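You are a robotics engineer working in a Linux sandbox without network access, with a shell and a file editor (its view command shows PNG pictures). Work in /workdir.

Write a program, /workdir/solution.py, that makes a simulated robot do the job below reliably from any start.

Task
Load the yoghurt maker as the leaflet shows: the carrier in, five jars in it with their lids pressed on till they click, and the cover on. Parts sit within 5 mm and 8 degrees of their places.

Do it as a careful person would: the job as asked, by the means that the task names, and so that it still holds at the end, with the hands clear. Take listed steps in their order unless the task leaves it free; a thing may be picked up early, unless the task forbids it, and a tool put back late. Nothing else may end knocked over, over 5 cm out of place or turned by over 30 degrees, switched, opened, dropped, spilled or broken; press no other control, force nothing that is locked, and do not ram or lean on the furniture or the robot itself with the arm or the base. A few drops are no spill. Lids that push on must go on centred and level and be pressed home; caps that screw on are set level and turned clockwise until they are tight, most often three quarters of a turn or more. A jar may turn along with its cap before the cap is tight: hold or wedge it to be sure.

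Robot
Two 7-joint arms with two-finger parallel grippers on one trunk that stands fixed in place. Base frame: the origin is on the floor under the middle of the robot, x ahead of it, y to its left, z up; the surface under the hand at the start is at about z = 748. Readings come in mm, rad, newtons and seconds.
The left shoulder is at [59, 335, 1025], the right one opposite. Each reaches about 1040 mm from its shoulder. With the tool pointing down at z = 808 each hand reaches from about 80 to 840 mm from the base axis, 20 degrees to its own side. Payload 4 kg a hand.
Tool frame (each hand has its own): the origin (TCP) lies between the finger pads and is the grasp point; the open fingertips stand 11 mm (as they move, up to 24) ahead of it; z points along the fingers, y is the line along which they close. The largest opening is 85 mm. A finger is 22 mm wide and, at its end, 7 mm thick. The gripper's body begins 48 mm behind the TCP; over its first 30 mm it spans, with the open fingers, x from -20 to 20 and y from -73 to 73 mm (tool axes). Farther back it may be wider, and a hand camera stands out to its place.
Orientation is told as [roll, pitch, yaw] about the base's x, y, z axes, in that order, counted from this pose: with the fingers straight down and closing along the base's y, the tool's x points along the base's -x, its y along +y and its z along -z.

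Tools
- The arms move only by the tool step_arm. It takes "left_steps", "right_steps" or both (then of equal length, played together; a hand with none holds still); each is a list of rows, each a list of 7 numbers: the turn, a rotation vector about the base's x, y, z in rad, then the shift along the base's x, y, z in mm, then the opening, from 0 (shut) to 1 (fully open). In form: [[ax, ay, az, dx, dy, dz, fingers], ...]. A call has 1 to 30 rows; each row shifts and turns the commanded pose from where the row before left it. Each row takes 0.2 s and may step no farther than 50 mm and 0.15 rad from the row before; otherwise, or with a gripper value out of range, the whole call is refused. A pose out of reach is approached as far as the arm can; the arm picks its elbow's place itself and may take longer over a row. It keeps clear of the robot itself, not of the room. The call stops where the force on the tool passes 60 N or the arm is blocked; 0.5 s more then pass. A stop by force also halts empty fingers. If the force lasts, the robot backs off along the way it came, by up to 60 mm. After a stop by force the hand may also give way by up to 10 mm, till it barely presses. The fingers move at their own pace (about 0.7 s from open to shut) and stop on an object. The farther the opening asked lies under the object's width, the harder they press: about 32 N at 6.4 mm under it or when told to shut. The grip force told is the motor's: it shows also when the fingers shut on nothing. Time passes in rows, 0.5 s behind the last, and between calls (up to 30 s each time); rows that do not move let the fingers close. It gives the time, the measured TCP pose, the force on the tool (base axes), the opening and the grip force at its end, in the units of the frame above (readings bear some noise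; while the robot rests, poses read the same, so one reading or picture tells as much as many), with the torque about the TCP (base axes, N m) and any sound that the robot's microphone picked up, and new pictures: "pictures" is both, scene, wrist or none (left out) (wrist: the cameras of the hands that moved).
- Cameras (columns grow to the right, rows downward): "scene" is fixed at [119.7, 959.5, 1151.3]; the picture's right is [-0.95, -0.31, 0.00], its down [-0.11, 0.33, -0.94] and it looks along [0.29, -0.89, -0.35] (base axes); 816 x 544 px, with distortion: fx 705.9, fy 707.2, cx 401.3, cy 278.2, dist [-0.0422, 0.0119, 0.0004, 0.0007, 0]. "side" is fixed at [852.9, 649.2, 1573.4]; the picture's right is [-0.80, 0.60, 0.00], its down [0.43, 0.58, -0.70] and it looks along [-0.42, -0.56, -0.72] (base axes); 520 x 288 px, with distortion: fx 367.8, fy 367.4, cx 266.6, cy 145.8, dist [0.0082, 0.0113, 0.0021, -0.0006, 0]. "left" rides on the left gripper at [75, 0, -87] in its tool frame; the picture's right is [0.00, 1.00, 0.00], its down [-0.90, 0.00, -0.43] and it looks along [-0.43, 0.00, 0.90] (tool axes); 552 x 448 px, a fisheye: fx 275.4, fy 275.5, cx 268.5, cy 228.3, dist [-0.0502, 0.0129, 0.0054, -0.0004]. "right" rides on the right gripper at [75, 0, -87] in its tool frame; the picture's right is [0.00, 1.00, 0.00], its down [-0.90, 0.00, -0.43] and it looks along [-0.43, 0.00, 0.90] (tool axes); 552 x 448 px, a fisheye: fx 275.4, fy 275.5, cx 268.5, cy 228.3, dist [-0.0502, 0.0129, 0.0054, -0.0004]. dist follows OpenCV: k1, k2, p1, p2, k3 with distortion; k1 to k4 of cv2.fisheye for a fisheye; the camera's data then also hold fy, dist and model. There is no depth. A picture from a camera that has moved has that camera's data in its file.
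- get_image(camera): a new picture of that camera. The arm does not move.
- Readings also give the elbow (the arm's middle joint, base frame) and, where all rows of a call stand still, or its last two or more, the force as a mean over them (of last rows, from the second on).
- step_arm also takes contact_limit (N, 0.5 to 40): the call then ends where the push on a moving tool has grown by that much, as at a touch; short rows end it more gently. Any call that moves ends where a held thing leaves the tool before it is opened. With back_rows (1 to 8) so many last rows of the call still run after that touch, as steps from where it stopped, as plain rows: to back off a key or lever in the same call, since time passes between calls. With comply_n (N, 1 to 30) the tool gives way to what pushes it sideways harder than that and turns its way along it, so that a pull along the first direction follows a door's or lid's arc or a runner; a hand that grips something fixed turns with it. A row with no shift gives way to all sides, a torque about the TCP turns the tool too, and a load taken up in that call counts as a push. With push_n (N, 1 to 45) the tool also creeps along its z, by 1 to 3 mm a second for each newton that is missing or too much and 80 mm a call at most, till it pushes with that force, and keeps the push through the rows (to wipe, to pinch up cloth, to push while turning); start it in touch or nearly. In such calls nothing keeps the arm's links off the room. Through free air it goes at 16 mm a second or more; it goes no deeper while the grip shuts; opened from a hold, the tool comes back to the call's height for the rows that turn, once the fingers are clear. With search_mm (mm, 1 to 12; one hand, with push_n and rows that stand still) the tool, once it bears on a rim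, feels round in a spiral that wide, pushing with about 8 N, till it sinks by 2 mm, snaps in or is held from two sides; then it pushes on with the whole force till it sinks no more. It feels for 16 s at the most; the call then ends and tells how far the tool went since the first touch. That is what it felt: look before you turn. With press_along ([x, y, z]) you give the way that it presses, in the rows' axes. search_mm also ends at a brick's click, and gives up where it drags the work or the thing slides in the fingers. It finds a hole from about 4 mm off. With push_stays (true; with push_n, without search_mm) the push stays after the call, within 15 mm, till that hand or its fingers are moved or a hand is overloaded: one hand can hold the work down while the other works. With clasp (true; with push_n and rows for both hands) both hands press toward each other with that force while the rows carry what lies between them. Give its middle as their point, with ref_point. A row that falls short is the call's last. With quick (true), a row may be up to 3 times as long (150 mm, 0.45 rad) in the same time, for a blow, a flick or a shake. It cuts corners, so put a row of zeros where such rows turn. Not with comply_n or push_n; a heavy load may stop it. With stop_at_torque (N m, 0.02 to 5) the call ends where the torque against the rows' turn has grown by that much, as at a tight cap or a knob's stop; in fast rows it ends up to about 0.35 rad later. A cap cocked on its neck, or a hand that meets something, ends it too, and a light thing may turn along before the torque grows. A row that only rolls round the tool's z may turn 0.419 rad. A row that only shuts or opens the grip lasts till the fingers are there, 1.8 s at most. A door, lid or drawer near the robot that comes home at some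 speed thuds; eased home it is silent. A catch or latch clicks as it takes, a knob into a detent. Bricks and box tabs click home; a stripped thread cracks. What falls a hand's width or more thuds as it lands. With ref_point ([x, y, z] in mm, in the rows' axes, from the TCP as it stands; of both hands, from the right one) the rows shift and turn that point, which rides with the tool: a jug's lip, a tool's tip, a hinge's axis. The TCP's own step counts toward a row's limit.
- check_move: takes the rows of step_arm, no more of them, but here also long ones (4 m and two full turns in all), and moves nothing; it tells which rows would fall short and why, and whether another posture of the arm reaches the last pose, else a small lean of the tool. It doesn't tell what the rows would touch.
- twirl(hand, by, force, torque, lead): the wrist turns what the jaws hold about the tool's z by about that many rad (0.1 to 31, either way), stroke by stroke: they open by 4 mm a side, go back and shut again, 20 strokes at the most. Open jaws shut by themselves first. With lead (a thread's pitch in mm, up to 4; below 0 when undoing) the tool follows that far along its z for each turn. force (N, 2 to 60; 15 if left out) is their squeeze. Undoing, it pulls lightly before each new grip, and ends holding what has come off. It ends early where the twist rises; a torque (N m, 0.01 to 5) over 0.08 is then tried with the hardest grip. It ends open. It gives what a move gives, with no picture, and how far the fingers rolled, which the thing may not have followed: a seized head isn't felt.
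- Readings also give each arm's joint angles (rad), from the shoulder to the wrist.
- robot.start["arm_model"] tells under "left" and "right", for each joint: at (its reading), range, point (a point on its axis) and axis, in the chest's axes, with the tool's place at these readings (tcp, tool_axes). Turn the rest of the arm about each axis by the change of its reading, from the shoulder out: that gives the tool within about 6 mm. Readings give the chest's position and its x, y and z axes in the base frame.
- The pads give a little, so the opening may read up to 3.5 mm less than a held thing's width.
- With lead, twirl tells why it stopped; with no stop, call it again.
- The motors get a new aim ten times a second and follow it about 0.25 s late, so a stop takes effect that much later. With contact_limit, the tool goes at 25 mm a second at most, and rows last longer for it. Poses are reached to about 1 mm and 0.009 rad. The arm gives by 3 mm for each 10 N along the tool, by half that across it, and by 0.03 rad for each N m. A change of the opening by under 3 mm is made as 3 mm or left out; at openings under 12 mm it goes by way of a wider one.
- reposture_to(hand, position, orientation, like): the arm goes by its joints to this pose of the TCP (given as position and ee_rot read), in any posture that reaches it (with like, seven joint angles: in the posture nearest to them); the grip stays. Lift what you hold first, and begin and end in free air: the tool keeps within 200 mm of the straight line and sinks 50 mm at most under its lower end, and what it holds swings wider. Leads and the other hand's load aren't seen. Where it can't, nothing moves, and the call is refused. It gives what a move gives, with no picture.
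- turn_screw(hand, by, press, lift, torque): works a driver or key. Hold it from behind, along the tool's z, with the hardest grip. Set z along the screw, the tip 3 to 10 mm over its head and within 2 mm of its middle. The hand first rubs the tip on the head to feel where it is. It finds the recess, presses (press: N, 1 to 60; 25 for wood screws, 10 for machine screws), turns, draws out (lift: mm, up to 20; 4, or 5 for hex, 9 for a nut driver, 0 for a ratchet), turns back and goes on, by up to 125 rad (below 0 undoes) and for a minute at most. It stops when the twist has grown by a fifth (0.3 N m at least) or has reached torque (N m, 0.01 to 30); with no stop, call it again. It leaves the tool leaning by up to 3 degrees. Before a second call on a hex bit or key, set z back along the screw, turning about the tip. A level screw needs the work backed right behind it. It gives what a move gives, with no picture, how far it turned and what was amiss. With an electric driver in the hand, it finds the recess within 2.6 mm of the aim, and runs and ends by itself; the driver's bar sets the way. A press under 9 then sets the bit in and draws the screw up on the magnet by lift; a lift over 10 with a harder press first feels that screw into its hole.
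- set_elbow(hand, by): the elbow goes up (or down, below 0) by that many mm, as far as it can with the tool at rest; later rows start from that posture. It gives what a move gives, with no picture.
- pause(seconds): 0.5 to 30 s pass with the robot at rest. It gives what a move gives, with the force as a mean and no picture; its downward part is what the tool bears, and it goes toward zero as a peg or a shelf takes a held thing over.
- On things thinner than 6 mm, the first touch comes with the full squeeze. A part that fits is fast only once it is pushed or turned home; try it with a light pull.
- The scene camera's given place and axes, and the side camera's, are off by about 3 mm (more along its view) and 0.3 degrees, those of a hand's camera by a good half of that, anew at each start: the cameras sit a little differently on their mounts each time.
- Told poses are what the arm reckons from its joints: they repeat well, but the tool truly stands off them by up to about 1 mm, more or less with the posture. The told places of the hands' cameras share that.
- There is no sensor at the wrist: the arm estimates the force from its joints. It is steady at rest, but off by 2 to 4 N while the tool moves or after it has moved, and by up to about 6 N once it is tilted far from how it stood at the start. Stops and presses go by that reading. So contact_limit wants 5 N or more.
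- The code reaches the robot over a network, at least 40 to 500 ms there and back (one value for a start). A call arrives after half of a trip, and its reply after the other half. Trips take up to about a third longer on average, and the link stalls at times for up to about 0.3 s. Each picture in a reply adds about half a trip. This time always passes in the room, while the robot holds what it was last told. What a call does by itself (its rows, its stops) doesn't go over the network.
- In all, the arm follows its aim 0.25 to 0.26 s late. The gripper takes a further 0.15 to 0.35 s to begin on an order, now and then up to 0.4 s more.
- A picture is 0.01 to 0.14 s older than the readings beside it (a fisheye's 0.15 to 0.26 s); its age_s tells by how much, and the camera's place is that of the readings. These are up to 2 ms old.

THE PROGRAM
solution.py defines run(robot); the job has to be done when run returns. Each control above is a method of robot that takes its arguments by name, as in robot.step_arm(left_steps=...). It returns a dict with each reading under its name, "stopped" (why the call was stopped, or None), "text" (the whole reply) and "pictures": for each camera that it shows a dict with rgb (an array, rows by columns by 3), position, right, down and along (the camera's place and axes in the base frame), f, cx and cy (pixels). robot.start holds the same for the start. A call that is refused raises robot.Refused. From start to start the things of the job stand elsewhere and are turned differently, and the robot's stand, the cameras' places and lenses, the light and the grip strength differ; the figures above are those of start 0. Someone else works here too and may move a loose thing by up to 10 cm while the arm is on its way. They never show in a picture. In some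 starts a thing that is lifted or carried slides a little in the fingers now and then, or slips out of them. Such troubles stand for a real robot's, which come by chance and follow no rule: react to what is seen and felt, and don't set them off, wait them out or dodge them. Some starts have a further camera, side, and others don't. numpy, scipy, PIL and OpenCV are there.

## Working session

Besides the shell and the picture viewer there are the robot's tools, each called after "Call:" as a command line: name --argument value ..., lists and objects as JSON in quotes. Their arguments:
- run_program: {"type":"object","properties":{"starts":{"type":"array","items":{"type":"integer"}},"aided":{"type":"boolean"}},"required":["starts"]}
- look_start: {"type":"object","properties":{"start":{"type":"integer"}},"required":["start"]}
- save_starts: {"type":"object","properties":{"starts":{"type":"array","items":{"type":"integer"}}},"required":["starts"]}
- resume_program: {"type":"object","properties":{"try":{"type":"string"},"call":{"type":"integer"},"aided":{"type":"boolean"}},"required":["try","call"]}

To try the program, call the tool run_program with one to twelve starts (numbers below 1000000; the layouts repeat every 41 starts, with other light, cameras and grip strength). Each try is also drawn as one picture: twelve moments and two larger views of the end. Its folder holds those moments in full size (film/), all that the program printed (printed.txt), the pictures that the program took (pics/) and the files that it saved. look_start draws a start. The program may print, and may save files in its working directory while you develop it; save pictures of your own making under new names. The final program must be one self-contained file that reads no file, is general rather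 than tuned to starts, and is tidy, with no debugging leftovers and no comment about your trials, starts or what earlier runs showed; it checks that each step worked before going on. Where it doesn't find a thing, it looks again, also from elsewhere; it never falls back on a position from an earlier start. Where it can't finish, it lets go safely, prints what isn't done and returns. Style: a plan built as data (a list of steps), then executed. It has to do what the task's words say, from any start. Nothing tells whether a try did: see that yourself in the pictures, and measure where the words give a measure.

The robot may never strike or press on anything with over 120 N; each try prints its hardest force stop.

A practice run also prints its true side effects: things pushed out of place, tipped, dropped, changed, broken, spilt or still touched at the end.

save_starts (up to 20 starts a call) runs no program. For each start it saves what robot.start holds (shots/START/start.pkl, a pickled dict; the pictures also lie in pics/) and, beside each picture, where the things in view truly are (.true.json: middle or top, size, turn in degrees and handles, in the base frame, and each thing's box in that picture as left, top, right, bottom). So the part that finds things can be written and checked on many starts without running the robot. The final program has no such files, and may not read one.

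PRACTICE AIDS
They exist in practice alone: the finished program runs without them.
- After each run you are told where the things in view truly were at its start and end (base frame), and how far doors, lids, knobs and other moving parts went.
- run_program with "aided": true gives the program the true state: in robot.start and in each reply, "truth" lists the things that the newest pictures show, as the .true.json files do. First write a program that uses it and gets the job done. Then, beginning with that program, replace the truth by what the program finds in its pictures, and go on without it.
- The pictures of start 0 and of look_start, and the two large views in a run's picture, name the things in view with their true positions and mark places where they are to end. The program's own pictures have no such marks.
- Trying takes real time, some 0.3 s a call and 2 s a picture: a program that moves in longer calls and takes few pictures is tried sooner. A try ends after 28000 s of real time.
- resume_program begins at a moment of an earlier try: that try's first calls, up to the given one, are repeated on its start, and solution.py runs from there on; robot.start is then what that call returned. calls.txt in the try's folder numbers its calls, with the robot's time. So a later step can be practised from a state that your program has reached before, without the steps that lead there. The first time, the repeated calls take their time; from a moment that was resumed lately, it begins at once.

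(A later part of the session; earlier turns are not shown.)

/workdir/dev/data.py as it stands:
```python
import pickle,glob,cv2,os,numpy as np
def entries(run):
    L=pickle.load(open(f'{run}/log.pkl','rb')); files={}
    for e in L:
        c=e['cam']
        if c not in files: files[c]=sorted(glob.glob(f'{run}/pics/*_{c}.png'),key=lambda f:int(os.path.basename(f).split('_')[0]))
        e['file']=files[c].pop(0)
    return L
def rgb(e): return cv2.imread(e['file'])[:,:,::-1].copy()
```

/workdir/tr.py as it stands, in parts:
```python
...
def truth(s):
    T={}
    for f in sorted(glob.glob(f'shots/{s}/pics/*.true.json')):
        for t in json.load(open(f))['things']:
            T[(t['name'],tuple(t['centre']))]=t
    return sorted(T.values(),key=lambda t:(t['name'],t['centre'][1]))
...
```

```bash
cd /workdir && cat dev/p2_vision.py
```

```text
# ---------------------------------------------------------------- pictures

PK,PS=0.5,90
class View:
    """A picture of a hand camera: its lens, and layers that tell how purple or pale it is."""

    def __init__(self, picture, tool, gap, mount):
        self.tool, self.gap, self.eye = tool, gap, tool.world(mount)
        self.axes = np.array([picture[k] for k in ("right", "down", "along")], float)
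        self.focal = np.array([picture["f"], picture["fy"]])
        self.centre = np.array([picture["cx"], picture["cy"]]) - 0.5
        self.distortion = np.append(picture["dist"][::-1], 1.0)
        self.rgb = cv2.GaussianBlur(np.asarray(picture["rgb"], np.float32), (0, 0), 0.6)
        red, green, blue = np.moveaxis(self.rgb, -1, 0)
        purple = (red + blue - 2 * green) / (red + green + blue + 25)
        self.layers = {"purple": np.clip(purple / 0.33, -0.1, 1.2),
                       "pale": (np.minimum(green, blue) - PK * red) / PS,
                       "yellow": (green - blue) / 70,
                       "light": np.log(green + 15)}
        rows, columns = np.indices(red.shape)
        self.clear = np.uint8(np.hypot(columns - self.centre[0], rows - self.centre[1]) < 281)
        for block in finger_blocks(round(gap)):
            self.hide(tool.world(block), margin=4)

    def project(self, points):
        q = (points - self.eye) @ self.axes.T
        off = np.hypot(q[..., 0], q[..., 1]) + 1e-9
        angle = np.minimum(np.arctan2(off, q[..., 2]), 1.5)
        bent = angle * np.polyval(self.distortion, angle ** 2)
        return q[..., :2] * (bent / off)[..., None] * self.focal + self.centre

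    def hide(self, points, margin):
        """Leaves out the part of the picture that these points enclose."""
        hull = cv2.convexHull(np.int32(np.round(self.project(points))))
        cv2.fillPoly(self.clear, [hull], 0)
        cv2.polylines(self.clear, [hull], True, 0, 2 * margin)

    def colours(self, pixels):
        return cv2.remap(self.rgb, np.float32(pixels), None, cv2.INTER_LINEAR)

    def read(self, layer, pixels):
        """The layer at these pixels; nan where they are hidden."""
        where = [pixels[..., 1], pixels[..., 0]]
        values = ndimage.map_coordinates(self.layers[layer], where, order=1)
        return np.where(ndimage.map_coordinates(self.clear, where, order=0) > 0, values, np.nan)


def circle(centre, axis, radius, count):
    angles = np.arange(count) * 2 * np.pi / count
    return centre + radius * bearing(angles) @ upright_to(axis).T


def polyline(corners, count):
    """Evenly spaced points along the lines that join the corners."""
    knots = np.append(0, np.cumsum(np.linalg.norm(np.diff(corners, axis=0), axis=1)))
    along = (np.arange(count) + 0.5) * knots[-1] / count
    return np.stack([np.interp(along, knots, column) for column in np.transpose(corners)], -1)


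def silhouette(thing, radius, low, high, eye, count):
    """Points in order round the outline of a cylinder on the thing's axis, as seen from the eye."""
    height = (eye - thing.foot) @ thing.axis
    out = eye - thing.at(height)
    near_end, far_end = (high, low) if height > (low + high) / 2 else (low, high)
    if np.linalg.norm(out) < 1.02 * radius:
        return circle(thing.at(near_end), thing.axis, radius, count)
    toward = unit(out)
    side = np.cross(thing.axis, toward)
    graze = np.arccos(radius / np.linalg.norm(out))
    back = graze if low < height < high else 2 * np.pi - graze
    angles = np.array([-graze, graze, graze, -graze if low < height < high else back, -graze])
    heights = np.array([far_end, far_end, near_end, near_end, far_end], float)
    lengths = [2 * graze * radius, high - low, abs(angles[3] - graze) * radius, high - low]
    knots = np.append(0, np.cumsum(lengths))
    along = (np.arange(count) + 0.5) * knots[-1] / count
    angle = np.where(along > knots[3], -graze, np.interp(along, knots, angles))[:, None]
    return (thing.foot + np.interp(along, knots, heights)[:, None] * thing.axis
            + radius * (np.cos(angle) * toward + np.sin(angle) * side))


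def bore(centre, axis, eye, count=40):
    """Points round the opening that a hole of the carrier shows to the eye."""
    rim = circle(centre, axis, HOLE_RADIUS, count)
    wall_shows = np.sum((eye - rim) * (rim - centre), -1) < 0
    return rim + np.where(wall_shows, 0, SHAPES["carrier"].outline[2])[:, None] * axis


def contours(thing, eye):
    """What a thing shows of itself, as (points, layer, sense).

    The sense is 1 where the layer is high inside the contour, -1 outside it and 0 on it.
    """
    if thing.kind == "board":
        corners = np.array([(1, 1), (-1, 1), (-1, -1), (1, -1), (1, 1)]) * BOARD_SIZE / 2
        rim = polyline(np.column_stack([corners, np.zeros(5)]), 160)
        return [(thing.foot + rim @ turn(thing.yaw * UP).T, "yellow", 1)]
    radius = thing.shape.outline[0]
    outline = silhouette(thing, *thing.shape.outline, eye, 120 if radius > 50 else 64)
    found = [(outline, thing.shape.colour, 1)]
    if thing.kind == "carrier":
        level = upright_to(thing.axis)
        found += [(bore(thing.foot + level @ (hole - thing.foot), thing.axis, eye), "purple", -1)
                  for hole in thing.holes()]
    if thing.kind == "cover":
        found.append((circle(thing.at(COVER_RIM[1]), thing.axis, COVER_RIM[0], 120), "purple", 0))
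    return found


TAPS = np.arange(-6, 7) / 2
STEP = -TAPS * np.exp(-TAPS ** 2 / 3)
STEP /= STEP[:6].sum()
RIDGE = np.exp(-TAPS ** 2 / 2) - np.exp(-TAPS ** 2 / 2).mean()
RIDGE /= RIDGE.clip(0).sum()


def edges(view, layer, points, sense, reach):
    """Looks across a contour for its edge, so many pixels to either side.

    Gives for each point its outward normal, the edge's offset and strength (0 to 1), and the
    length of contour that the point stands for (0 where it is hidden).
    """
    pixels = view.project(points)
    tangent = (np.roll(pixels, -1, 0) - np.roll(pixels, 1, 0)) / 2
    normals = unit(tangent[:, ::-1] * [1, -1])
    normals *= np.sign(np.sum(normals * (pixels - pixels.mean(0))))
    steps = np.arange(-2 * reach - 9, 2 * reach + 10) / 2
    probes = pixels[:, None] + steps[:, None] * normals[:, None]
    response = ndimage.correlate1d(view.read(layer, probes), sense * STEP if sense else 2 * RIDGE, axis=1)
    length = np.linalg.norm(tangent, axis=1) * np.isfinite(response[:, len(steps) // 2])
    response = np.nan_to_num(response).clip(0)
    sharpness = response
    if sense:       # the layer tells which edge is meant, the plain colours where exactly it lies
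        response = ndimage.maximum_filter1d(response, 5, axis=1)
        sharpness = np.linalg.norm(ndimage.correlate1d(view.colours(probes), STEP, axis=1), axis=-1)
    before, here, after = sharpness[:, 7:-9], sharpness[:, 8:-8], sharpness[:, 9:-7]
    response, steps = response[:, 8:-8], steps[8:-8]
    merit = ((here >= before) & (here >= after)) * np.sqrt(here) * response.clip(0, 0.5)
    best = np.arange(len(points)), np.argmax(merit * np.exp(-0.5 * (steps / reach) ** 2), 1)
    between = (before - after)[best] / (2 * np.minimum((before - 2 * here + after)[best], -1e-6))
    strength = np.clip((response[best] - 0.04) / 0.2, 0, 1) * (merit[best] > 0)
    return normals, steps[best[1]] + 0.5 * between.clip(-0.5, 0.5), strength, length


# How far each of x, y, z and the turns about them may be off before a fit; 0 holds it fixed.
SLIDING = (30, 30, 0, 0, 0, 0.3)
LEVEL = (30, 30, 30, 0, 0, 0.3)
LOOSE = (30, 30, 30, 0.5, 0.5, 0.5)


def fit(thing, views, freedom, reaches=(8, 5, 3, 2, 2), shows=contours):
    """The thing, moved so that its contours lie on the edges in these views."""
    freedom, moved = np.array(freedom, float), np.zeros(6)
    for reach in (*reaches, 2):
        rows, offsets, weights, lengths = [], [], [], []
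        for view in views:
            for points, layer, sense in shows(thing, view.eye):
                normals, offset, strength, length = edges(view, layer, points, sense, reach)
                swing = np.cross(np.eye(3)[:, None], points - thing.middle) / 100
                nudges = np.concatenate([np.eye(3)[:, None] + 0 * points, swing])
                slopes = np.sum((view.project(points + nudges) - view.project(points)) * normals, -1)
                rows.append(slopes.T * [1, 1, 1, 100, 100, 100])
                offsets.append(offset)
                weights.append(strength * length)
                lengths.append(length)
        if not rows:
            return replace(thing, support=0.0)
        rows, offsets, weights = np.concatenate(rows) * freedom, np.concatenate(offsets), np.concatenate(weights)
        step = np.zeros(6)
        for scale in (reach, reach / 2, reach / 3, reach / 3):
            trust = 0.2 * weights / (1 + ((offsets - rows @ step) / scale) ** 2) ** 2
            step = np.linalg.solve(rows.T * trust @ rows + np.eye(6), rows.T * trust @ offsets - moved)
        support = weights @ np.exp(-0.5 * (offsets - rows @ step) ** 2) / (np.concatenate(lengths).sum() + 15)
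        moved += step
        shift, spin = np.split(step * freedom, 2)
        axis = turn(spin) @ thing.axis
        foot = thing.middle + shift + turn(spin) @ (thing.foot - thing.middle)
        thing = replace(thing, foot=foot, axis=axis, yaw=thing.yaw + spin[2], support=support)
    return thing


def facing(thing, views, limit=radians(52)):
    """The views that look down on the thing steeply enough and have its middle clear."""
    return [v for v in views if unit(v.eye - thing.middle)[2] > np.cos(limit)
            and np.isfinite(v.read("pale", v.project(thing.middle[None])))[0]]


# ---------------------------------------------------------------- finding things

EDGE_ZONE = (-42, 8)    # how far inside the board a thing may be that its edge props up
CELL = 3.0
AREA = np.stack(np.meshgrid(np.arange(210, 920, CELL), np.arange(-720, 820, CELL), indexing="ij"), -1)


def plan_view(views, layer, z):
    """The layer as a map of the level z over AREA, averaged over the views; nan where unseen."""
    points = np.dstack([AREA, np.full(AREA.shape[:2], z)])
    total, count = np.zeros(AREA.shape[:2]), np.zeros(AREA.shape[:2])
    for view in views:
        values = view.read(layer, view.project(points))
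        weight = np.clip(unit(view.eye - points)[..., 2] - 0.55, 0, 1) * np.isfinite(values)
        total += np.nan_to_num(values) * weight
        count += weight
    return np.where(count > 0.02, total / (count + 1e-9), np.nan)


def local_mean(image, kernel):
    """For each cell of a map, the mean over the kernel laid round it."""
    kernel = np.float32(kernel)
    seen = cv2.filter2D(np.float32(np.isfinite(image)), -1, kernel)
    return cv2.filter2D(np.float32(np.nan_to_num(image)), -1, kernel) / np.maximum(seen, 0.6 * kernel.sum())


def ring_mean(image, inner, outer):
    size = int(outer / CELL) + 1
    radius = np.hypot(*np.mgrid[-size:size + 1, -size:size + 1]) * CELL
    return local_mean(image, (radius >= inner) & (radius <= outer))


def find_board(views):
    """The board, which is yellower than the table round it."""
    image = np.nan_to_num(plan_view(views, "yellow", BOARD))
    image /= np.percentile(image, 94)
    size = np.int32(BOARD_SIZE / CELL)
    score = ndimage.uniform_filter(np.clip(image - 0.6, 0, 0.3), size, mode="constant") ** 2
    for axis, way in ((0, 1), (0, -1), (1, 1), (1, -1)):
        inner, outer = np.roll(image, -4 * way, axis), np.roll(image, 4 * way, axis)
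        edge = np.clip(inner - outer - 0.04, 0, 0.15) * (inner > 0.55)
        edge = ndimage.uniform_filter(edge, (5, size[1]) if axis == 0 else (size[0], 5))
        score *= np.roll(edge, way * size[axis] // 2, axis) + 0.005
    middle = at_height(AREA.reshape(-1, 2)[score.argmax()], BOARD)
    fits = [fit(Thing("board", middle, yaw=yaw), views, (10, 10, 0, 0, 0, 0.05)) for yaw in (-0.03, 0.03)]
    return max(fits, key=lambda t: t.support)


def likely_places(kind, views, most):
    """Places where a map of the views looks like a thing of this kind, the likeliest first."""
    radius, low, high = SHAPES[kind].outline
    level = BOARD + {"base": 54, "jar": 22, "lid": 5}.get(kind, (low + high) / 2)
    image = plan_view(views, SHAPES[kind].colour, level)
    body = (radius - 12, radius - 2) if kind == "base" else (0, 0.85 * radius)
    score = ring_mean(image, *body) - ring_mean(image, radius + 4, radius + 14)
    if kind == "cover":
        image = plan_view(views, "purple", BOARD + COVER_RIM[1])
        rim = ring_mean(image, COVER_RIM[0] - 4, COVER_RIM[0] + 4) - ring_mean(image, 85, 97)
        score = np.minimum(score, 8 * rim)
    peaks = (score == ndimage.maximum_filter(score, int(max(radius, 30) / CELL))) & (score > 0.12)
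    return [at_height(p, BOARD) for p in AREA[peaks][np.argsort(-score[peaks])[:most]]]


def hole_yaw(carrier, views):
    """The direction of one of the carrier's holes, from the rhythm of purple round its ring."""
    angles = np.linspace(0, 2 * np.pi, 120, endpoint=False)
    ring = carrier.at(2) + HOLE_RING * bearing(angles)
    values = np.array([v.read("purple", v.project(ring)) for v in views]).reshape(-1, len(angles))
    return float(np.angle(np.nansum((0.4 - values) * np.exp(5j * angles))) / 5)


def label_yaw(base, views):
    """The direction of the purple label on the base's wall; None unless both its ends show."""
    outward = bearing(np.radians(np.arange(360)))
    wall = base.foot + 108 * outward[:, None] + np.arange(16, 44, 3)[:, None] * UP
    total, count = np.zeros(360), np.zeros(360)
    for view in views:
        values = view.read("purple", view.project(wall)).max(1).clip(0, 0.6)
        squarely = np.sum(unit(view.eye - wall[:, 0]) * outward, -1)
        weight = np.clip(squarely - 0.12, 0, 1) ** 2 * np.isfinite(values)
        total += np.nan_to_num(values) * weight
        count += weight
    profile = np.where(count > 0, total / (count + 1e-12), np.nan)
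    rise = np.mean([np.roll(profile, -i) - np.roll(profile, i) for i in range(1, 5)], 0)
    ends = np.nan_to_num([np.roll(rise, LABEL_HALF), -np.roll(rise, -LABEL_HALF)])
    best = ends.prod(0).clip(0) * (ends[0] > 0)
    return wrap(radians(best.argmax())) if ends[:, best.argmax()].min() > 0.18 else None


def mouth_first(jar, views):
    """The lying jar, with its axis toward the end at which the glass neck pales the wood."""
    across = unit(np.cross(UP, jar.axis))

    def paleness(toward):
        spots = np.array([jar.middle + a * toward + b * across
                          for a in (30, 33, 36) for b in (-12, -6, 0, 6, 12)])
        pale = [v.read("pale", v.project(spots)) for v in views if (v.eye - spots[0]) @ toward > -40]
        return np.nanmedian(np.append(pale, np.nan))

    if not paleness(jar.axis) < paleness(-jar.axis):
        return jar
    return replace(jar, foot=2 * jar.middle - jar.foot, axis=-jar.axis)


def settled(thing, views, board):
    """The fitted jar or lid, brought to rest on the board or the table where it is near that."""
    margin = inside(board, thing.middle)
    on_edge = EDGE_ZONE[0] < margin < EDGE_ZONE[1]
    level = BOARD if margin > 0 and not (on_edge and thing.tilt > radians(8)) else TABLE
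    if abs(thing.bottom - level) > 12:
        return thing
    if thing.tilt < radians(8 if on_edge else 20):
        stood = replace(thing, foot=at_height(thing.middle, level), axis=UP.copy())
    else:
        stood = replace(thing, foot=thing.foot + (level - thing.bottom) * UP)
    return fit(stood, views, (30, 30, 0, 0, 0, 0), (3, 2))


def identify(kind, place, views, board):
    """The best fit of a thing of this kind near the place, however it stands or lies."""
    guess = Thing(kind, place)
    views = facing(guess, views)
    if kind == "carrier":
        guess.yaw = hole_yaw(guess, views)
    if kind in ("base", "carrier", "cover"):
        return fit(guess, views, SLIDING)
    level = fit(guess, views, (30, 30, 3, 0, 0, 0), (8, 5))
    starts = [level]
    if EDGE_ZONE[0] < inside(board, level.middle) < EDGE_ZONE[1]:
        nudges = bearing(board.yaw + np.arange(4) * np.pi / 2)
        downhill = nudges[np.argmin(inside(board, level.middle + nudges))]
        for tilt in np.radians([0, 14, 22]):
            foot = at_height(level.middle, TABLE + level.shape.solid[0][0] * np.sin(tilt))
            propped = Thing(kind, foot, np.cos(tilt) * UP + np.sin(tilt) * downhill)
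            propped.foot += at_height(level.middle - propped.middle, 0)
            starts.append(fit(propped, views, (30, 30, 0, 0, 0, 0), (5, 3)))
    found = max([fit(t, views, LOOSE, (4, 3, 2)) for t in starts], key=lambda t: t.support)
    if kind == "jar":
        middle = at_height(found.middle, (BOARD if inside(board, found.middle) > 0 else TABLE) + 27)
        lying = [fit(Thing(kind, middle - 30 * axis, axis), views, (30, 30, 1, 0, 0, 0.5), (6, 4, 3, 2))
                 for axis in bearing(np.radians([0, 45, 90, 135]))]
        found = max([found] + lying, key=lambda t: t.support)
    if found.lying:
        slid = [replace(found, foot=found.foot + by * found.axis) for by in (-12, -6, 0, 6, 12)]
        found = max([fit(t, views, (30, 30, 1, 0, 0, 0.5), (4, 3, 2)) for t in slid], key=lambda t: t.support)
    return settled(mouth_first(found, views) if found.lying else found, views, board)


def find(kind, count, views, board, others):
    """Up to so many things of this kind that rest on the board or table, apart from the others."""
    candidates = [identify(kind, p, views, board) for p in likely_places(kind, views, 2 * count + 2)]
    found = []
    for thing in sorted(candidates, key=lambda t: -t.support):
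        crowded = any(apart(thing.middle, o.middle) < o.shape.solid[0][0] + 15 for o in others + found)
        if thing.support > 0.45 and TABLE - 3 < thing.bottom < BOARD + 3 and not crowded:
            found.append(thing)
    return found[:count]


def camera_mount(pictures, tool):
    """Where a hand's camera truly sits in the tool's frame, from how it sees the open pads."""
    blend = dict(pictures[-1], rgb=np.mean([p["rgb"] for p in pictures], 0))
    view = View(blend, tool, OPEN, CAMERA)
    view.clear[:] = 1
    half, tip = OPEN / 2, fingertip(OPEN)
    face = polyline([(11, half, tip), (-11, half, tip), (-11, half, tip - 30),
                     (11, half + 1.3, tip - 30), (11, half + 1.3, tip)], 64)

    def pads(marker, _eye):
        return [(marker.foot + face * [1, side, 1] @ tool.axes.T, "light", -1) for side in (1, -1)]

    seen = fit(Thing("lid", tool.place), [view], (5, 5, 5, 0, 0, 0), (6, 4, 3, 2, 2), pads)
    return CAMERA - tool.local(seen.foot) if seen.support > 0.4 else tool.local(blend["position"])
```

```bash
cd /workdir && cat dev/ev.py dev/rec.py dev/t1.py dev/e4.py; ls dev runs
```

```text
import sys,pickle,numpy as np,cv2,os,time,warnings; sys.path.insert(0,'/workdir/dev'); os.chdir('/workdir')
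import types
M=types.ModuleType('sol'); sys.modules['sol']=M
src=''.join(open(f'dev/{p}').read() for p in ('p1_geom.py','p2_vision.py','p3_motion.py','p4_task.py') if os.path.exists(f'dev/{p}'))
exec(compile(src,'sol','exec'),M.__dict__)
globals().update({k:v for k,v in M.__dict__.items() if not k.startswith('__')})
from mont import mont
from data import entries,rgb
def toolof(st,h): return Pose(np.array(st[h+'_position']),Rotation.from_euler('xyz',st[h+'_ee_rot']).as_matrix()@np.diag([-1.,1,-1]))
def mkview(e,mount=CAMERA):
    im=rgb(e); v=View(dict(e['pic'],rgb=im),toolof(e['state'],e['cam']),e['state'][e['cam']+'_finger_gap'],mount); v.im=im; v.e=e; return v
def kind_of(t):
    for k in SHAPES:
        if t['name'].endswith(k): return k
def truths(E):
    T={}
    for e in E:
        for t in e['truth'] or []:
            if kind_of(t): T[(t['name'],tuple(np.round(np.array(t['centre'])/20)))]=t
    return list(T.values())
HEIGHT=dict(base=58,carrier=50,jar=68,lid=15,cover=81)
def centre(t): return t.at(HEIGHT[t.kind]/2)
def draw(v,things,z=3,box=None,shows=None):
    im=cv2.resize(v.im,None,fx=z,fy=z,interpolation=cv2.INTER_CUBIC)
    for t in things:
        for P,_,s in (shows or contours)(t,v.eye):
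            for p in (v.project(P)+.5)*z-.5: cv2.circle(im,tuple(int(round(x)) for x in p),1,(0,255,0),-1)
    if box is not None:
        u,w=((v.project(box[0])+.5)*z).astype(int); b=box[1]*z
        im=np.pad(im,((b,b),(b,b),(0,0)))[max(w,0):max(w,0)+2*b,max(u,0):max(u,0)+2*b]
        im=np.pad(im,((0,2*b-im.shape[0]),(0,2*b-im.shape[1]),(0,0)))
    return im
def mounts(E):
    out={}
    for h in HANDS:
        e=[e for e in E if e['cam']==h and e['note']=='survey'][:4]
        out[h]=camera_mount([dict(x['pic'],rgb=rgb(x)) for x in e],toolof(e[-1]['state'],h))
    return out
class Recorder:
    def __init__(s, robot):
        s._r = robot; s.start = robot.start; s.Refused = robot.Refused; s.log = []; s.note = ''; s.n = 0
        s.state = {k: v for k, v in robot.start.items() if k not in ('pictures', 'truth', 'arm_model', 'text')}
        s._pics(robot.start, 'start')
    def _pics(s, r, note):
        for c, p in (r.get('pictures') or {}).items():
            s.log.append(dict(cam=c, pic={k: v for k, v in p.items() if k != 'rgb'}, state=dict(s.state), truth=r.get('truth'), note=note))
    def __getattr__(s, name):
        f = getattr(s._r, name)
        def call(*a, **k):
            r = f(*a, **k); s.n += 1
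            if 'left_position' in r:
                s.state = {k: v for k, v in r.items() if k not in ('pictures', 'truth', 'text')}
            s._pics(r, s.note)
            return r
        return call
    def dump(s):
        import pickle
        pickle.dump(s.log, open('log.pkl', 'wb'))
from ev import *
for s in (44,50,57,58,60,70,76,77,78,80,81):
    E=entries(f'runs/008_start{s}'); m=mounts(E); E=[e for e in E if e['note']=='survey']; V=[mkview(e,m[e['cam']]) for e in E]; T=truths(E); t0=time.time()
    B=find_board(V); tb=[t for e in E for t in e['truth'] if 'board' in t['name']][0]
    print('--',s,'board',np.round(B.foot-tb['centre'])[:2],round(np.degrees(B.yaw)-tb['yaw']-90,1),round(B.support,2),end=' ')
    others=[]
    for k in ('base','carrier','cover','jar','lid'):
        out=[]; F=find(k,8 if k in('jar','lid') else 2,V,B,others); others+=F[:5 if k in('jar','lid') else 1]
        for f in F:
            t=min([t for t in T if kind_of(t)==k],key=lambda t:np.linalg.norm(centre(f)-t['centre'])); d=centre(f)-t['centre']
            if np.linalg.norm(d)<25:
                out.append(f"[{f.support:.2f} {d[0]:.0f},{d[1]:.0f},{d[2]:.0f}"+(f" t{np.degrees(f.tilt):.0f}/{t['tilt']} az{np.degrees(azimuth(f.axis)):.0f}" if f.tilt>1e-3 or t['tilt'] else '')+']')
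                if k=='base':
                    y=label_yaw(f,V); out.append('label %s'%(None if y is None else round(np.degrees(wrap(y-radians(t['yaw']-90))),1)))
            else: out.append(f"X{f.support:.2f}{np.round(f.foot)}")
        print(k,' '.join(out),end='\n    ' if k in('cover','jar') else ' ')
    print('t',round(time.time()-t0,1))
def run(robot):
    robot=Recorder(robot); x=X(robot); Z=np.array([0,0,1.])
    g=lambda n:[t for t in T if t['name'].endswith(n)]
    def both(pl,Rl,pr,Rr,n=None):
        a=x.rows('left',pl,Rl); b=x.rows('right',pr,Rr); n=max(len(a),len(b))
        a=[list(np.array(a[0][:6])*len(a)/n)+[1]]*n+[[0]*6+[1]]; b=[list(np.array(b[0][:6])*len(b)/n)+[1]]*n+[[0]*6+[1]]
        x.last=robot.step_arm(left_steps=a,right_steps=b)
        print(x.last['left_position'],x.last['right_position'],x.last['left_joint angles'],x.last['right_joint angles'],x.last['stopped'])
    both([450,300,1050],orient(-90,0),[450,-300,1050],orient(90,0))
    T={}
    robot.note='survey'
    for i,(px,yl,yr) in enumerate([(380,160,-440),(380,480,-120),(600,480,-120),(600,160,-440)]):
        both([px,yl,1040],orient(0,12),[px,yr,1040],orient(0,12))
        for h in ('left','right'):
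            for t in x.pic(h)['truth']: T[(t['name'],tuple(np.round(np.array(t['centre'])/20)))]=t
    T=list(T.values())
    both([450,450,1030],orient(0,0),[450,-450,1030],orient(0,0))
    S={'left':np.array([59,335.]),'right':np.array([59,-335.])}
    for h,n in (('left','jar'),('right','lid')):
        todo=[t for t in g(n) if t['tilt']>0 or t['foot_top_z'][0]<755]
        for t in todo[:2]:
            c=np.array(t['centre'],float); d=c[:2]-S[h]; hd=np.degrees(np.arctan2(d[1],d[0]))
            robot.note=n+' close'
            for dh,lean,off in ((0,5,(0,-60)),(0,5,(0,60)),(0,5,(70,0))):
                R=orient(hd+dh,lean); o=orient(hd,0)@np.array([off[0],off[1],0])
                x.go(h,[c[0]+o[0],c[1]+o[1],885],R); x.last=robot.step_arm(**{h+'_steps':[[0]*6+[1]]}); x.pic(h)
        x.go(h,[450,450*np.sign(S[h][1]),1030],orient(0,0))
    robot.dump()
dev:
cam.py
data.py
e1.py
e2.py
e3.py
e4.py
ev.py
mont.py
p.sh
p1_geom.py
p2_vision.py
prof.py
rec.py
t1.py
t2.py
t3.py
t4.py
t5.py
t6.py
t7.py
t8.py
xlib.py

runs:
004_start9
005_start0
006_start26
007_start26
008_start44
008_start50
008_start57
008_start58
008_start60
008_start64
008_start70
008_start76
008_start77
008_start78
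008_start80
008_start81
```

```bash
cd /workdir && cat dev/xlib.py dev/e3.py dev/data.py dev/mont.py dev/p.sh tr.py; cat runs/006_start26/calls.txt | head -30; cat runs/006_start26/printed.txt | cut -c1-260 | head -70
```

```text
import numpy as np, pickle
from scipy.spatial.transform import Rotation as Rot
R0 = np.diag([-1.0, 1.0, -1.0])
def rot_of(rpy): return Rot.from_euler('xyz', rpy).as_matrix() @ R0
def orient(heading, lean):
    """camera on the side `heading` (deg), fingers lean toward it by lean (deg)"""
    return Rot.from_euler('z', heading, degrees=True).as_matrix() @ Rot.from_euler('y', -lean, degrees=True).as_matrix() @ np.diag([1.0,-1.0,-1.0])
class X:
    def __init__(s, robot):
        s.r=robot; s.last=robot.start; s.g={'left':1.0,'right':1.0}; s.n=0
    def pose(s,h): return np.array(s.last[h+'_position']), rot_of(s.last[h+'_ee_rot'])
    def rows(s,h,p,R,g=None,step=40,astep=0.14,p0=None,Ra=None):
        if p0 is None: p0,Ra=s.pose(h)
        if g is not None: s.g[h]=g
        rv=Rot.from_matrix(R@Ra.T).as_rotvec(); d=np.array(p)-p0
        n=int(max(1,np.ceil(np.linalg.norm(d)/step),np.ceil(np.linalg.norm(rv)/astep)))
        return [list(rv/n)+list(d/n)+[s.g[h]]]*n
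    def go(s,h,p,R,g=None,step=40,**kw):
        rows=s.rows(h,p,R,g,step)
        for i in range(0,len(rows),30):
            s.last=s.r.step_arm(**{h+'_steps':rows[i:i+30]},**kw)
        pp,RR=s.pose(h)
        print(h,'go',np.round(p,1),'err',np.round(pp-p,1),np.round(Rot.from_matrix(RR@R.T).as_rotvec(),3),'F',s.last[h+'_ft_force'],'gap',s.last[h+'_finger_gap'],s.last[h+'_grasp_force'],s.last['stopped'],'t',s.last['clock'])
        return s.last
    def pic(s,c):
        r=s.r.get_image(camera=c); return r
def run(robot):
    x=X(robot); Z=np.array([0,0,1.]); h='right'
    def rep(tag):
        r=x.last; print(tag,r[h+'_position'],r[h+'_ft_force'],r[h+'_finger_gap'],r['clock'],[l for l in r['text'].split('\n') if not l.startswith(('left_','right_','chest','clock','right joints'))],[k for k in r if 'sound' in k or 'heard' in k])
    def show(near):
        T=x.pic(h)['truth']; print([(t['name'][-3:],t['centre'],t['tilt'],t['foot_top_z']) for t in T if np.linalg.norm(np.array(t['centre'][:2])-near[:2])<15])
    for J,lean,mode in (([659,72,856],15,0),([654,-1,856],30,1),([594,101,856],0,2)):
        J=np.array(J,float); R=orient(25,lean)
        tip=R@np.array([0,0,24.])+R@np.array([-11.,0,0])*(lean>0)
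        x.go(h,J+Z*90,R,0); x.go(h,J-tip+Z*8,R); 
        x.go(h,J-tip-Z*8,R,step=4,contact_limit=6); rep('touch'); show(J)
        if mode==0:
            for f in (12,16,20,24,28,32,36,40):
                x.last=robot.step_arm(right_steps=[[0]*7]*5,push_n=f,press_along=[0,0,-1]); rep(f'push {f}')
                if 'click' in x.last['text']: break
        elif mode==1:
            for k in range(16):
                x.last=robot.step_arm(right_steps=[[0,0,0,0,0,-2,0],[0]*7]); rep('step')
                if 'click' in x.last['text'] or x.last['right_ft_force'][2]>40: break
        else:
            x.last=robot.step_arm(right_steps=[[0]*7]*10,push_n=35,press_along=[0,0,-1]); rep('push35')
        show(J)
        x.last=robot.step_arm(right_steps=[[0,0,0,0,0,15,0]]*3); rep('up'); show(J)
        x.go(h,J-tip+Z*8,R); x.go(h,J-tip-Z*8,R,step=4,contact_limit=6); rep('touch2')
        x.last=robot.step_arm(right_steps=[[0,0,0,0,0,15,0]]*3); rep('up')
import pickle,glob,cv2,os,numpy as np
def entries(run):
    L=pickle.load(open(f'{run}/log.pkl','rb')); files={}
    for e in L:
        c=e['cam']
        if c not in files: files[c]=sorted(glob.glob(f'{run}/pics/*_{c}.png'),key=lambda f:int(os.path.basename(f).split('_')[0]))
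        e['file']=files[c].pop(0)
    return L
def rgb(e): return cv2.imread(e['file'])[:,:,::-1].copy()
import sys,pickle,cv2,numpy as np
def mont(ims,names,cols,out,scale=1):
    ims=[cv2.resize(np.ascontiguousarray(i[:,:,::-1]),None,fx=scale,fy=scale,interpolation=cv2.INTER_AREA if scale<1 else cv2.INTER_CUBIC) for i in ims]
    for im,n in zip(ims,names): cv2.putText(im,str(n),(5,18),0,0.55,(0,255,255),1,cv2.LINE_AA)
    while len(ims)%cols: ims.append(ims[0]*0)
    cv2.imwrite(out,np.vstack([np.hstack(ims[i:i+cols]) for i in range(0,len(ims),cols)]))
sed -e 's/stopped in row \([0-9]*\) ([a-z]* hand): the force on the tool changed by as much as was asked; the commanded pose now lies on the row.s line, as far along as the tool got/CONTACT\1/g' $1/printed.txt
import json,glob,sys,pickle
def truth(s):
    T={}
    for f in sorted(glob.glob(f'shots/{s}/pics/*.true.json')):
        for t in json.load(open(f))['things']:
            T[(t['name'],tuple(t['centre']))]=t
    return sorted(T.values(),key=lambda t:(t['name'],t['centre'][1]))
if __name__=='__main__':
  for s in sys.argv[1:]:
    st=pickle.load(open(f'shots/{s}/start.pkl','rb'))
    print('---',s,list(st['pictures']),st['left_position'],st['right_position'],st['chest position'],st['pictures']['scene']['position'], [st['pictures'][k]['rgb'].shape[:2] for k in st['pictures']],st['pictures']['left']['f'])
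    for t in truth(s):
        print('  ',t['name'][-10:],[int(v) for v in t['centre']],[int(v) for v in t['size']],int(t['yaw']),t['tilt'],[int(v) for v in t['foot_top_z']])
1 3.0 s step_arm
2 6.1 s step_arm
3 9.2 s step_arm
4 12.3 s step_arm
5 14.6 s step_arm
6 14.8 s get_image
7 16.4 s step_arm
8 17.3 s step_arm
9 18.1 s step_arm
10 19.0 s step_arm
11 19.2 s get_image
12 21.3 s step_arm
13 21.5 s get_image
14 23.3 s step_arm
15 23.5 s get_image
16 26.9 s step_arm
17 27.9 s step_arm
18 28.8 s step_arm
19 29.0 s get_image
20 31.5 s step_arm
21 31.7 s get_image
22 33.2 s step_arm
23 34.5 s step_arm
24 34.7 s get_image
25 37.6 s step_arm
26 39.9 s step_arm
27 40.1 s get_image
28 41.8 s step_arm
29 42.7 s step_arm
30 42.9 s get_image
left go [ 495.4  224.5 1044.4] err [ 0.2  0.  -0.1] [ 0.    -0.004  0.001] F [-1.7, -0.5, 0.5] gap 85.2 0.0 None t 3.0
left go [ 450  350 1000] err [-0.3  0.4 -0.1] [-0.005 -0.003  0.004] F [-2.8, -2.0, -1.8] gap 85.2 0.0 None t 6.1
right go [ 426.1 -172.8 1083. ] err [ 0.1 -0.4  0. ] [-0.004  0.002 -0.002] F [1.5, 1.2, -0.9] gap 85.2 0.1 None t 9.2
right go [ 426.1 -172.8 1083. ] err [ 0.  -0.5 -0.3] [-0.    -0.002 -0.002] F [1.2, 2.0, 0.3] gap 85.2 0.1 None t 12.3
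right go [ 610. -279.  890.] err [ 0.1  0.4 -0.1] [-0.001 -0.001  0.006] F [0.9, 1.7, 0.6] gap 51.1 0.0 None t 14.6
right go [ 610. -279.  806.] err [ 0.2 -0.2  0.2] [-0.001 -0.002 -0.006] F [0.0, 2.8, 0.1] gap 51.1 0.2 None t 16.4
right go [ 610. -279.  806.] err [-0.3  0.1 -0.2] [-0.001 -0.001  0.005] F [0.1, 3.1, -0.7] gap 51.1 0.0 None t 17.3
right go [ 610. -279.  806.] err [ 0.5 -0.2 -0.1] [ 0.001  0.003 -0.003] F [-0.3, 2.5, -0.3] gap 51.1 0.1 None t 18.1
right go [ 610. -279.  806.] err [ 0.2 -0.1 -0.1] [ 0.001  0.003 -0.003] F [-0.7, 2.6, -0.5] gap 51.1 0.3 None t 19.0
right grip 0 19.6 28.1 [0.1, 1.3, -0.5] [609.4, -278.8, 806.1] 21.3
right go [ 610. -279.  910.] err [-0.1  0.   0. ] [ 0.001 -0.002  0.003] F [-0.3, 1.7, -1.9] gap 19.6 27.8 None t 23.3
   TRUE carrier [611.0, -278.0, 889.0] 0.0 0 [863.0, 915.0]
right go [605.  37. 910.] err [ 0.5 -0.2 -0.6] [-0.004 -0.002  0.   ] F [0.7, 1.3, -3.1] gap 19.6 27.4 None t 26.9
right go [605.  37. 875.] err [-0.3  0.4  0.8] [ 0.005 -0.002  0.003] F [-0.9, 2.0, -1.7] gap 19.6 27.8 None t 27.9
right go [605.  37. 875.] err [-0.8 -0.3 -0.4] [-0.002  0.001 -0.006] F [1.1, 1.0, -1.1] gap 19.6 27.6 None t 28.8
   TRUE carrier [605.0, 37.0, 854.0] -21.0 0 [828.0, 880.0]
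right go [605.  37. 830.] err [ 1.4  0.4 18.2] [ 0.005 -0.002  0.003] F [-0.9, 1.9, -0.6] gap 19.6 27.8 stopped in row 8 (right hand): the force on the tool changed by as much as was asked; the commanded pose now lies on the row's line, as far along as the too
   TEXT ["right joints allow a turn about the tool's z of: [3.316, -4.014]", "stopped in row 8 (right hand): the force on the tool changed by as much as was asked; the commanded pose now lies on the row's line, as far along as the tool got"]
   TRUE carrier [606.0, 38.0, 827.0] -20.0 0 [802.0, 852.0]
right grip 0.5 42.4 0.1 [-0.9, 2.0, -0.6] [605.5, 36.7, 848.0] 33.2
right go [605.5  36.7 918. ] err [ 0.1  0.2 -0.4] [-0.004 -0.002  0.002] F [-0.5, 1.0, 0.3] gap 42.4 0.1 None t 34.5
   TRUE carrier [606.0, 37.0, 827.0] -20.0 0 [802.0, 852.0]
right go [ 450 -300 1000] err [-1.2 -0.4 -0.1] [ 0.005  0.002 -0.002] F [0.2, 1.0, -0.1] gap 85.2 0.1 None t 37.6
left go [432. 419. 890.] err [ 0.4 -0.6  0.7] [-0.003  0.001 -0.007] F [-1.4, -2.0, 0.9] gap 76.3 0.0 None t 39.9
left go [432. 419. 815.] err [-0.7  0.8 -0.6] [0.003 0.002 0.004] F [-1.9, 0.2, 1.2] gap 76.3 0.0 None t 41.8
left go [432. 419. 815.] err [-0.1 -0.5 -0.3] [0.004 0.    0.004] F [-2.6, 0.3, -0.8] gap 76.3 0.1 None t 42.7
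left grip 0 54.0 27.6 [-1.9, 0.4, -0.4] [432.2, 419.0, 815.4] 44.8
left go [432. 419. 930.] err [0.3 0.1 0.1] [ 0.003 -0.001 -0.003] F [-3.0, -0.5, -4.0] gap 54.0 28.0 None t 46.6
   TRUE jar [432.0, 419.0, 909.0] -14.0 0 [874.0, 943.0]
left go [656.4  71.7 930. ] err [ 0.5  0.1 -0.3] [ 0.    -0.006  0.001] F [-2.3, 0.0, -2.5] gap 54.0 27.0 None t 50.4
left go [656.4  71.7 875. ] err [ 0.3 -0.4  0.3] [ 0.    -0.004 -0.001] F [-4.1, 0.0, -1.4] gap 54.0 27.8 None t 52.0
left go [656.4  71.7 875. ] err [-1.4  0.5 -0.4] [ 0.003  0.006 -0.002] F [-2.0, -0.7, -1.9] gap 54.0 27.7 None t 52.9
   TRUE jar [655.0, 72.0, 854.0] 21.0 0 [819.0, 888.0]
left go [656.4  71.7 815. ] err [ 0.1  0.2 22.5] [-0.008 -0.001 -0.   ] F [-2.0, 0.4, 0.0] gap 54.0 27.6 stopped in row 10 (left hand): the force on the tool changed by as much as was asked; the commanded pose now lies on the row's line, as far along as the to
   TEXT ["left joints allow a turn about the tool's z of: [3.665, -3.665]", "stopped in row 10 (left hand): the force on the tool changed by as much as was asked; the commanded pose now lies on the row's line, as far along as the tool got"]
   TRUE jar [657.0, 72.0, 816.0] 21.0 0 [782.0, 850.0]
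left grip 0.8 68.4 0.1 [-2.1, 0.6, -1.8] [656.0, 72.0, 837.8] 57.5
left go [656.   72.  937.8] err [ 0.4  0.1 -0.1] [ 0.003  0.001 -0.001] F [-1.7, 0.9, -2.6] gap 68.4 0.2 None t 59.0
   TRUE jar [657.0, 72.0, 816.0] 21.0 0 [782.0, 850.0]
left go [432. 338. 890.] err [-0.3 -0.6 -0.2] [0.001 0.003 0.003] F [-1.1, -2.5, -0.5] gap 77.2 0.1 None t 61.9
left go [432. 338. 815.] err [ 1.  -0.3 -0.1] [ 0.003 -0.002  0.004] F [-3.6, -2.2, 1.3] gap 77.2 0.0 None t 63.5
left go [432. 338. 815.] err [-0.3  0.  -0.2] [-0.004  0.    -0.004] F [-0.7, -0.6, -0.5] gap 77.2 0.1 None t 64.4
left grip 0 53.5 27.1 [-0.1, -0.8, 0.7] [431.7, 338.5, 814.9] 66.7
left go [432. 338. 930.] err [0.  0.3 0.2] [-0.002 -0.001 -0.002] F [-2.8, 1.6, -2.2] gap 53.5 28.1 None t 68.3
   TRUE jar [433.0, 337.0, 909.0] 23.0 0 [875.0, 943.0]
left go [653.9  -1.2 930. ] err [-0.8  1.1  0.4] [0.005 0.003 0.001] F [-2.5, 0.2, -3.6] gap 53.5 27.6 None t 72.9
left go [653.9  -1.2 875. ] err [ 0.1 -0.8 -0.9] [-0.004  0.001  0.001] F [-0.4, -0.1, -2.7] gap 53.5 27.3 None t 75.2
left go [653.9  -1.2 875. ] err [ 0.9 -0.3  0.9] [ 0.004 -0.002  0.002] F [-1.8, 0.8, -2.8] gap 53.5 27.1 None t 76.1
   TRUE jar [657.0, 72.0, 816.0] 21.0 0 [782.0, 850.0]
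left go [653.9  -1.2 815. ] err [-1.  -0.3 22.1] [ 0.001 -0.003  0.   ] F [-2.6, -1.5, -0.5] gap 53.5 27.3 stopped in row 11 (left hand): the force on the tool changed by as much as was asked; the commanded pose now lies on the row's line, as far along as the 
   TEXT ["left joints allow a turn about the tool's z of: [3.665, -3.491]", "stopped in row 11 (left hand): the force on the tool changed by as much as was asked; the commanded pose now lies on the row's line, as far along as the tool got"]
   TRUE jar [654.0, -2.0, 816.0] 59.0 0 [782.0, 850.0]
left grip 0.8 68.0 0.0 [-0.8, -0.8, -0.2] [653.1, -1.4, 837.6] 80.9
left go [653.1  -1.4 937.6] err [-0.3  0.1 -0.2] [ 0.001  0.002 -0.   ] F [-1.2, 1.7, 0.2] gap 68.0 0.0 None t 82.3
   TRUE jar [654.0, -2.0, 816.0] 58.0 0 [782.0, 850.0]
left go [422. 218. 890.] err [ 0.   0.2 -0.6] [ 0.001 -0.002 -0.003] F [0.7, -2.3, 0.1] gap 76.8 0.1 None t 85.1
left go [422. 218. 815.] err [ 0.6 -0.4 -0.5] [ 0.001  0.005 -0.002] F [-3.3, -0.7, 1.3] gap 76.8 0.0 None t 86.7
left go [422. 218. 815.] err [0.3 0.1 0.7] [ 0.001 -0.004  0.007] F [-2.5, 1.2, -0.8] gap 76.8 0.1 None t 87.6
left grip 0 53.5 27.7 [-3.0, -0.4, -0.9] [422.3, 217.9, 815.7] 89.7
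left go [422. 218. 930.] err [-0.2  0.6 -0.2] [-0.    -0.     0.004] F [-0.8, -1.1, -4.0] gap 53.5 27.4 None t 91.4
   TRUE jar [422.0, 218.0, 908.0] -89.0 0 [874.0, 942.0]
left go [587.9  96.6 930. ] err [ 0.2 -0.5 -0.8] [-0.003  0.    -0.005] F [-1.9, 2.1, -2.8] gap 53.5 27.4 None t 93.9
left go [587.9  96.6 875. ] err [-0.8  0.5  0.6] [-0.003  0.001  0.003] F [-1.4, 0.6, -3.1] gap 53.5 28.0 None t 95.6
left go [587.9  96.6 875. ] err [ 0.2  0.1 -0.4] [ 0.007 -0.001  0.004] F [-3.2, 1.2, -2.9] gap 53.5 27.6 None t 96.5
   TRUE jar [657.0, 72.0, 816.0] 21.0 0 [782.0, 850.0]
left go [587.9  96.6 815. ] err [ 0.8 -0.2 22.7] [-0.003  0.003 -0.004] F [-2.5, 0.1, -0.9] gap 53.5 28.0 stopped in row 10 (left hand): the force on the tool changed by as much as was asked; the commanded pose now lies on the row's line, as far along as the t
   TEXT ["left joints allow a turn about the tool's z of: [3.84, -3.84]", "stopped in row 10 (left hand): the force on the tool changed by as much as was asked; the commanded pose now lies on the row's line, as far along as the tool got"]
   TRUE jar [589.0, 96.0, 816.0] -55.0 0 [782.0, 850.0]
left grip 0.8 68.0 0.0 [-3.2, 0.2, 0.1] [588.0, 96.5, 837.8] 101.0
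left go [588.   96.5 937.8] err [0.  0.1 0.4] [-0.004  0.001 -0.004] F [-2.9, 0.2, -2.2] gap 68.0 0.1 None t 102.5
```

View /workdir/start0/pics/000_scene.png

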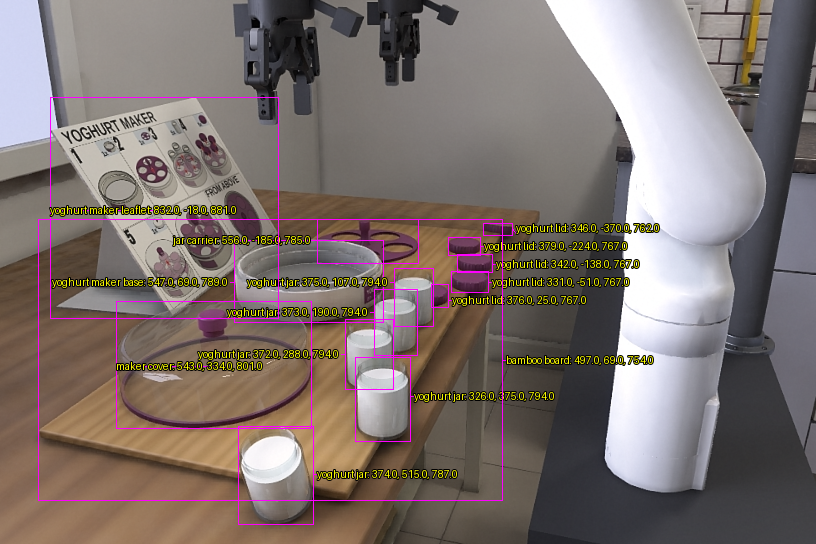

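```bash
cd /workdir && cat dev/e2.py; python3 - <<'E'
from tr import truth
import numpy as np
for s in range(41):
    T=truth(s); g=lambda n:[t for t in T if t['name'].endswith(n)]
    b=g('board')[0]; l=g('leaflet'); ba=g('base')[0]
    o=[t['name'] for t in T if not any(t['name'].endswith(k) for k in('board','leaflet','base','jar','lid','carrier','cover'))]
    if l:
        l=l[0]; print(s,np.round(b['centre'])[:2],np.round(np.array(l['centre'])-b['centre']),np.round(l['size']),round(l['yaw']),l['tilt'],o)
E
```

```text
def run(robot):
    x=X(robot)
    T=robot.start['truth']
    g=lambda n,T=T:[t for t in T if t['name'].endswith(n)]
    log=[]
    def pic(h,tag=''):
        r=x.pic(h); log.append((tag,h,r['pictures'][h],r['truth'],{k:v for k,v in x.last.items() if k not in('pictures','truth')})); return r['truth']
    def show(T,n,near):
        t=min(g(n,T),key=lambda t:np.linalg.norm(np.array(t['centre'])-near)); print('   TRUE',n,t['centre'],t['yaw'],t['tilt'],t['foot_top_z'])
    def grip(h,v):
        x.g[h]=v; x.last=robot.step_arm(**{h+'_steps':[[0]*6+[v]]}); print(h,'grip',v,x.last[h+'_finger_gap'],x.last[h+'_grasp_force'],x.last[h+'_ft_force'],x.last[h+'_position'],x.last['clock'])
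    def extra():
        print('   TEXT',[l for l in x.last['text'].split('\n') if not l.startswith(('left_','right_','chest','clock'))])
    Z=np.array([0,0,1.])
    p,R=x.pose('left'); x.go('left',p,orient(-90,0)); x.go('left',[450,350,1000],orient(0,0))
    p,R=x.pose('right'); x.go('right',p,orient(90,0)); x.go('right',p,orient(0,0))
    b=g('base')[0]; B=np.array(b['centre'][:2]+[760.]); c=g('carrier')[0]; C=np.array(c['centre'][:2]+[760.])
    dy=(b['yaw']-c['yaw']+36)%72-36
    h='right'; R=orient(20-dy,15)
    x.go(h,C+Z*130,R,0.6); pic(h,'carrier pre')
    x.go(h,C+Z*46,R,step=25)
    for i in range(3): x.go(h,C+Z*46,R)
    pic(h,'carrier at'); grip(h,0); pic(h,'carrier grip')
    x.go(h,C+Z*150,R,step=25); show(pic(h,'carrier up'),'carrier',C)
    R=orient(20,15); x.go(h,B+Z*150,R,step=25); x.go(h,B+Z*115,R,step=25); x.go(h,B+Z*115,R); show(pic(h,'carrier over'),'carrier',B)
    x.go(h,B+Z*70,R,step=5,contact_limit=8); extra(); show(pic(h,'carrier down'),'carrier',B)
    grip(h,0.5); p,_=x.pose(h); x.go(h,p+Z*70,R); show(pic(h,'carrier in'),'carrier',B)
    x.go(h,[450,-300,1000],orient(0,0),1)
    holes=[B+62*np.array([np.cos(a),np.sin(a),0]) for a in np.radians(b['yaw']-90+72*np.arange(5))]
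    holes.sort(key=lambda p:-p[0])
    h='left'
    for j,H in zip(g('jar'),holes):
        J=np.array(j['centre'][:2]+[j['foot_top_z'][0]]); R=orient(-60,15)
        x.go(h,J+Z*130,R,0.9); pic(h,'jar pre'); x.go(h,J+Z*55,R,step=25); x.go(h,J+Z*55,R); pic(h,'jar at'); grip(h,0)
        x.go(h,J+Z*170,R,step=25); show(pic(h,'jar up'),'jar',J+Z*150)
        R=orient(-25,15); x.go(h,H+Z*170,R,step=30); pic(h,'jar high'); x.go(h,H+Z*115,R,step=20); x.go(h,H+Z*115,R); show(pic(h,'jar over'),'jar',H)
        x.go(h,H+Z*55,R,step=5,contact_limit=8); extra(); show(pic(h,'jar down'),'jar',H)
        grip(h,0.8); p,_=x.pose(h); x.go(h,p+Z*100,R,step=25); T2=pic(h,'jar in'); show(T2,'jar',H)
    x.go(h,[450,350,1000],orient(0,0),1)
    pickle.dump(log,open('log.pkl','wb'))
    h='right'
    for i,(l,H) in enumerate(zip(g('lid'),holes)):
        L=np.array(l['centre'][:2]+[l['foot_top_z'][0]]); R=orient(60,15)
        j=min(g('jar',T2),key=lambda t:np.linalg.norm(np.array(t['centre'])-H)); J=np.array(j['centre'][:2]+[j['foot_top_z'][1]])
        x.go(h,L+Z*100,R,0.9); pic(h,'lid pre'); x.go(h,L+Z*23,R,step=25); x.go(h,L+Z*23,R); pic(h,'lid at'); grip(h,0)
        x.go(h,L+Z*170,R,step=25); show(pic(h,'lid up'),'lid',L+Z*150)
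        R=orient(25,15); x.go(h,J+Z*90,R,step=30); pic(h,'lid high'); x.go(h,J+Z*32,R,step=20); x.go(h,J+Z*32,R); show(pic(h,'lid over'),'lid',J)
        x.go(h,J+Z*0,R,step=3,contact_limit=6); extra(); show(pic(h,'lid touch'),'lid',J)
        for k in range(8):
            p,_=x.pose(h); x.last=robot.step_arm(right_steps=[[0,0,0,0,0,-2,0],[0]*7]); print(x.last['right_position'],x.last['right_ft_force'],x.last['stopped']); extra()
            if 'click' in x.last['text'] or x.last['right_ft_force'][2]>35: break
        show(pic(h,'lid down'),'lid',J)
        grip(h,0.8); p,_=x.pose(h); x.go(h,p+Z*80,R,step=25); T3=pic(h,'lid in'); show(T3,'lid',J)
    x.go(h,[450,-300,1000],orient(0,0),1)
    pickle.dump(log,open('log.pkl','wb'))
    h='left'; v=g('cover')[0]; V=np.array(v['centre'][:2]+[760.]); R=orient(-25,15)
    x.go(h,V+Z*160,R,0.7); pic(h,'cover pre'); x.go(h,V+Z*87,R,step=25); x.go(h,V+Z*87,R); pic(h,'cover at'); grip(h,0)
    x.go(h,V+Z*205,R,step=25); show(pic(h,'cover up'),'cover',V)
    x.go(h,B+Z*205,R,step=25); pic(h,'cover high'); x.go(h,B+Z*155,R,step=15); x.go(h,B+Z*155,R); show(pic(h,'cover over'),'cover',B)
    x.go(h,B+Z*120,R,step=5,contact_limit=8); extra(); show(pic(h,'cover down'),'cover',B)
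    grip(h,0.7); p,_=x.pose(h); x.go(h,p+Z*80,R,step=25); show(pic(h,'cover on'),'cover',B)
    pickle.dump(log,open('log.pkl','wb'))
0 [497.  69.] [335. -87. 127.] [420. 193. 265.] -84 0 []
8 [542.  33.] [343.  29. 127.] [420. 193. 265.] -86 0 []
38 [601.  -5.] [310.  35. 127.] [420. 193. 265.] -97 0 []
39 [494.   5.] [305. -22. 127.] [420. 193. 265.] -89 0 []
```

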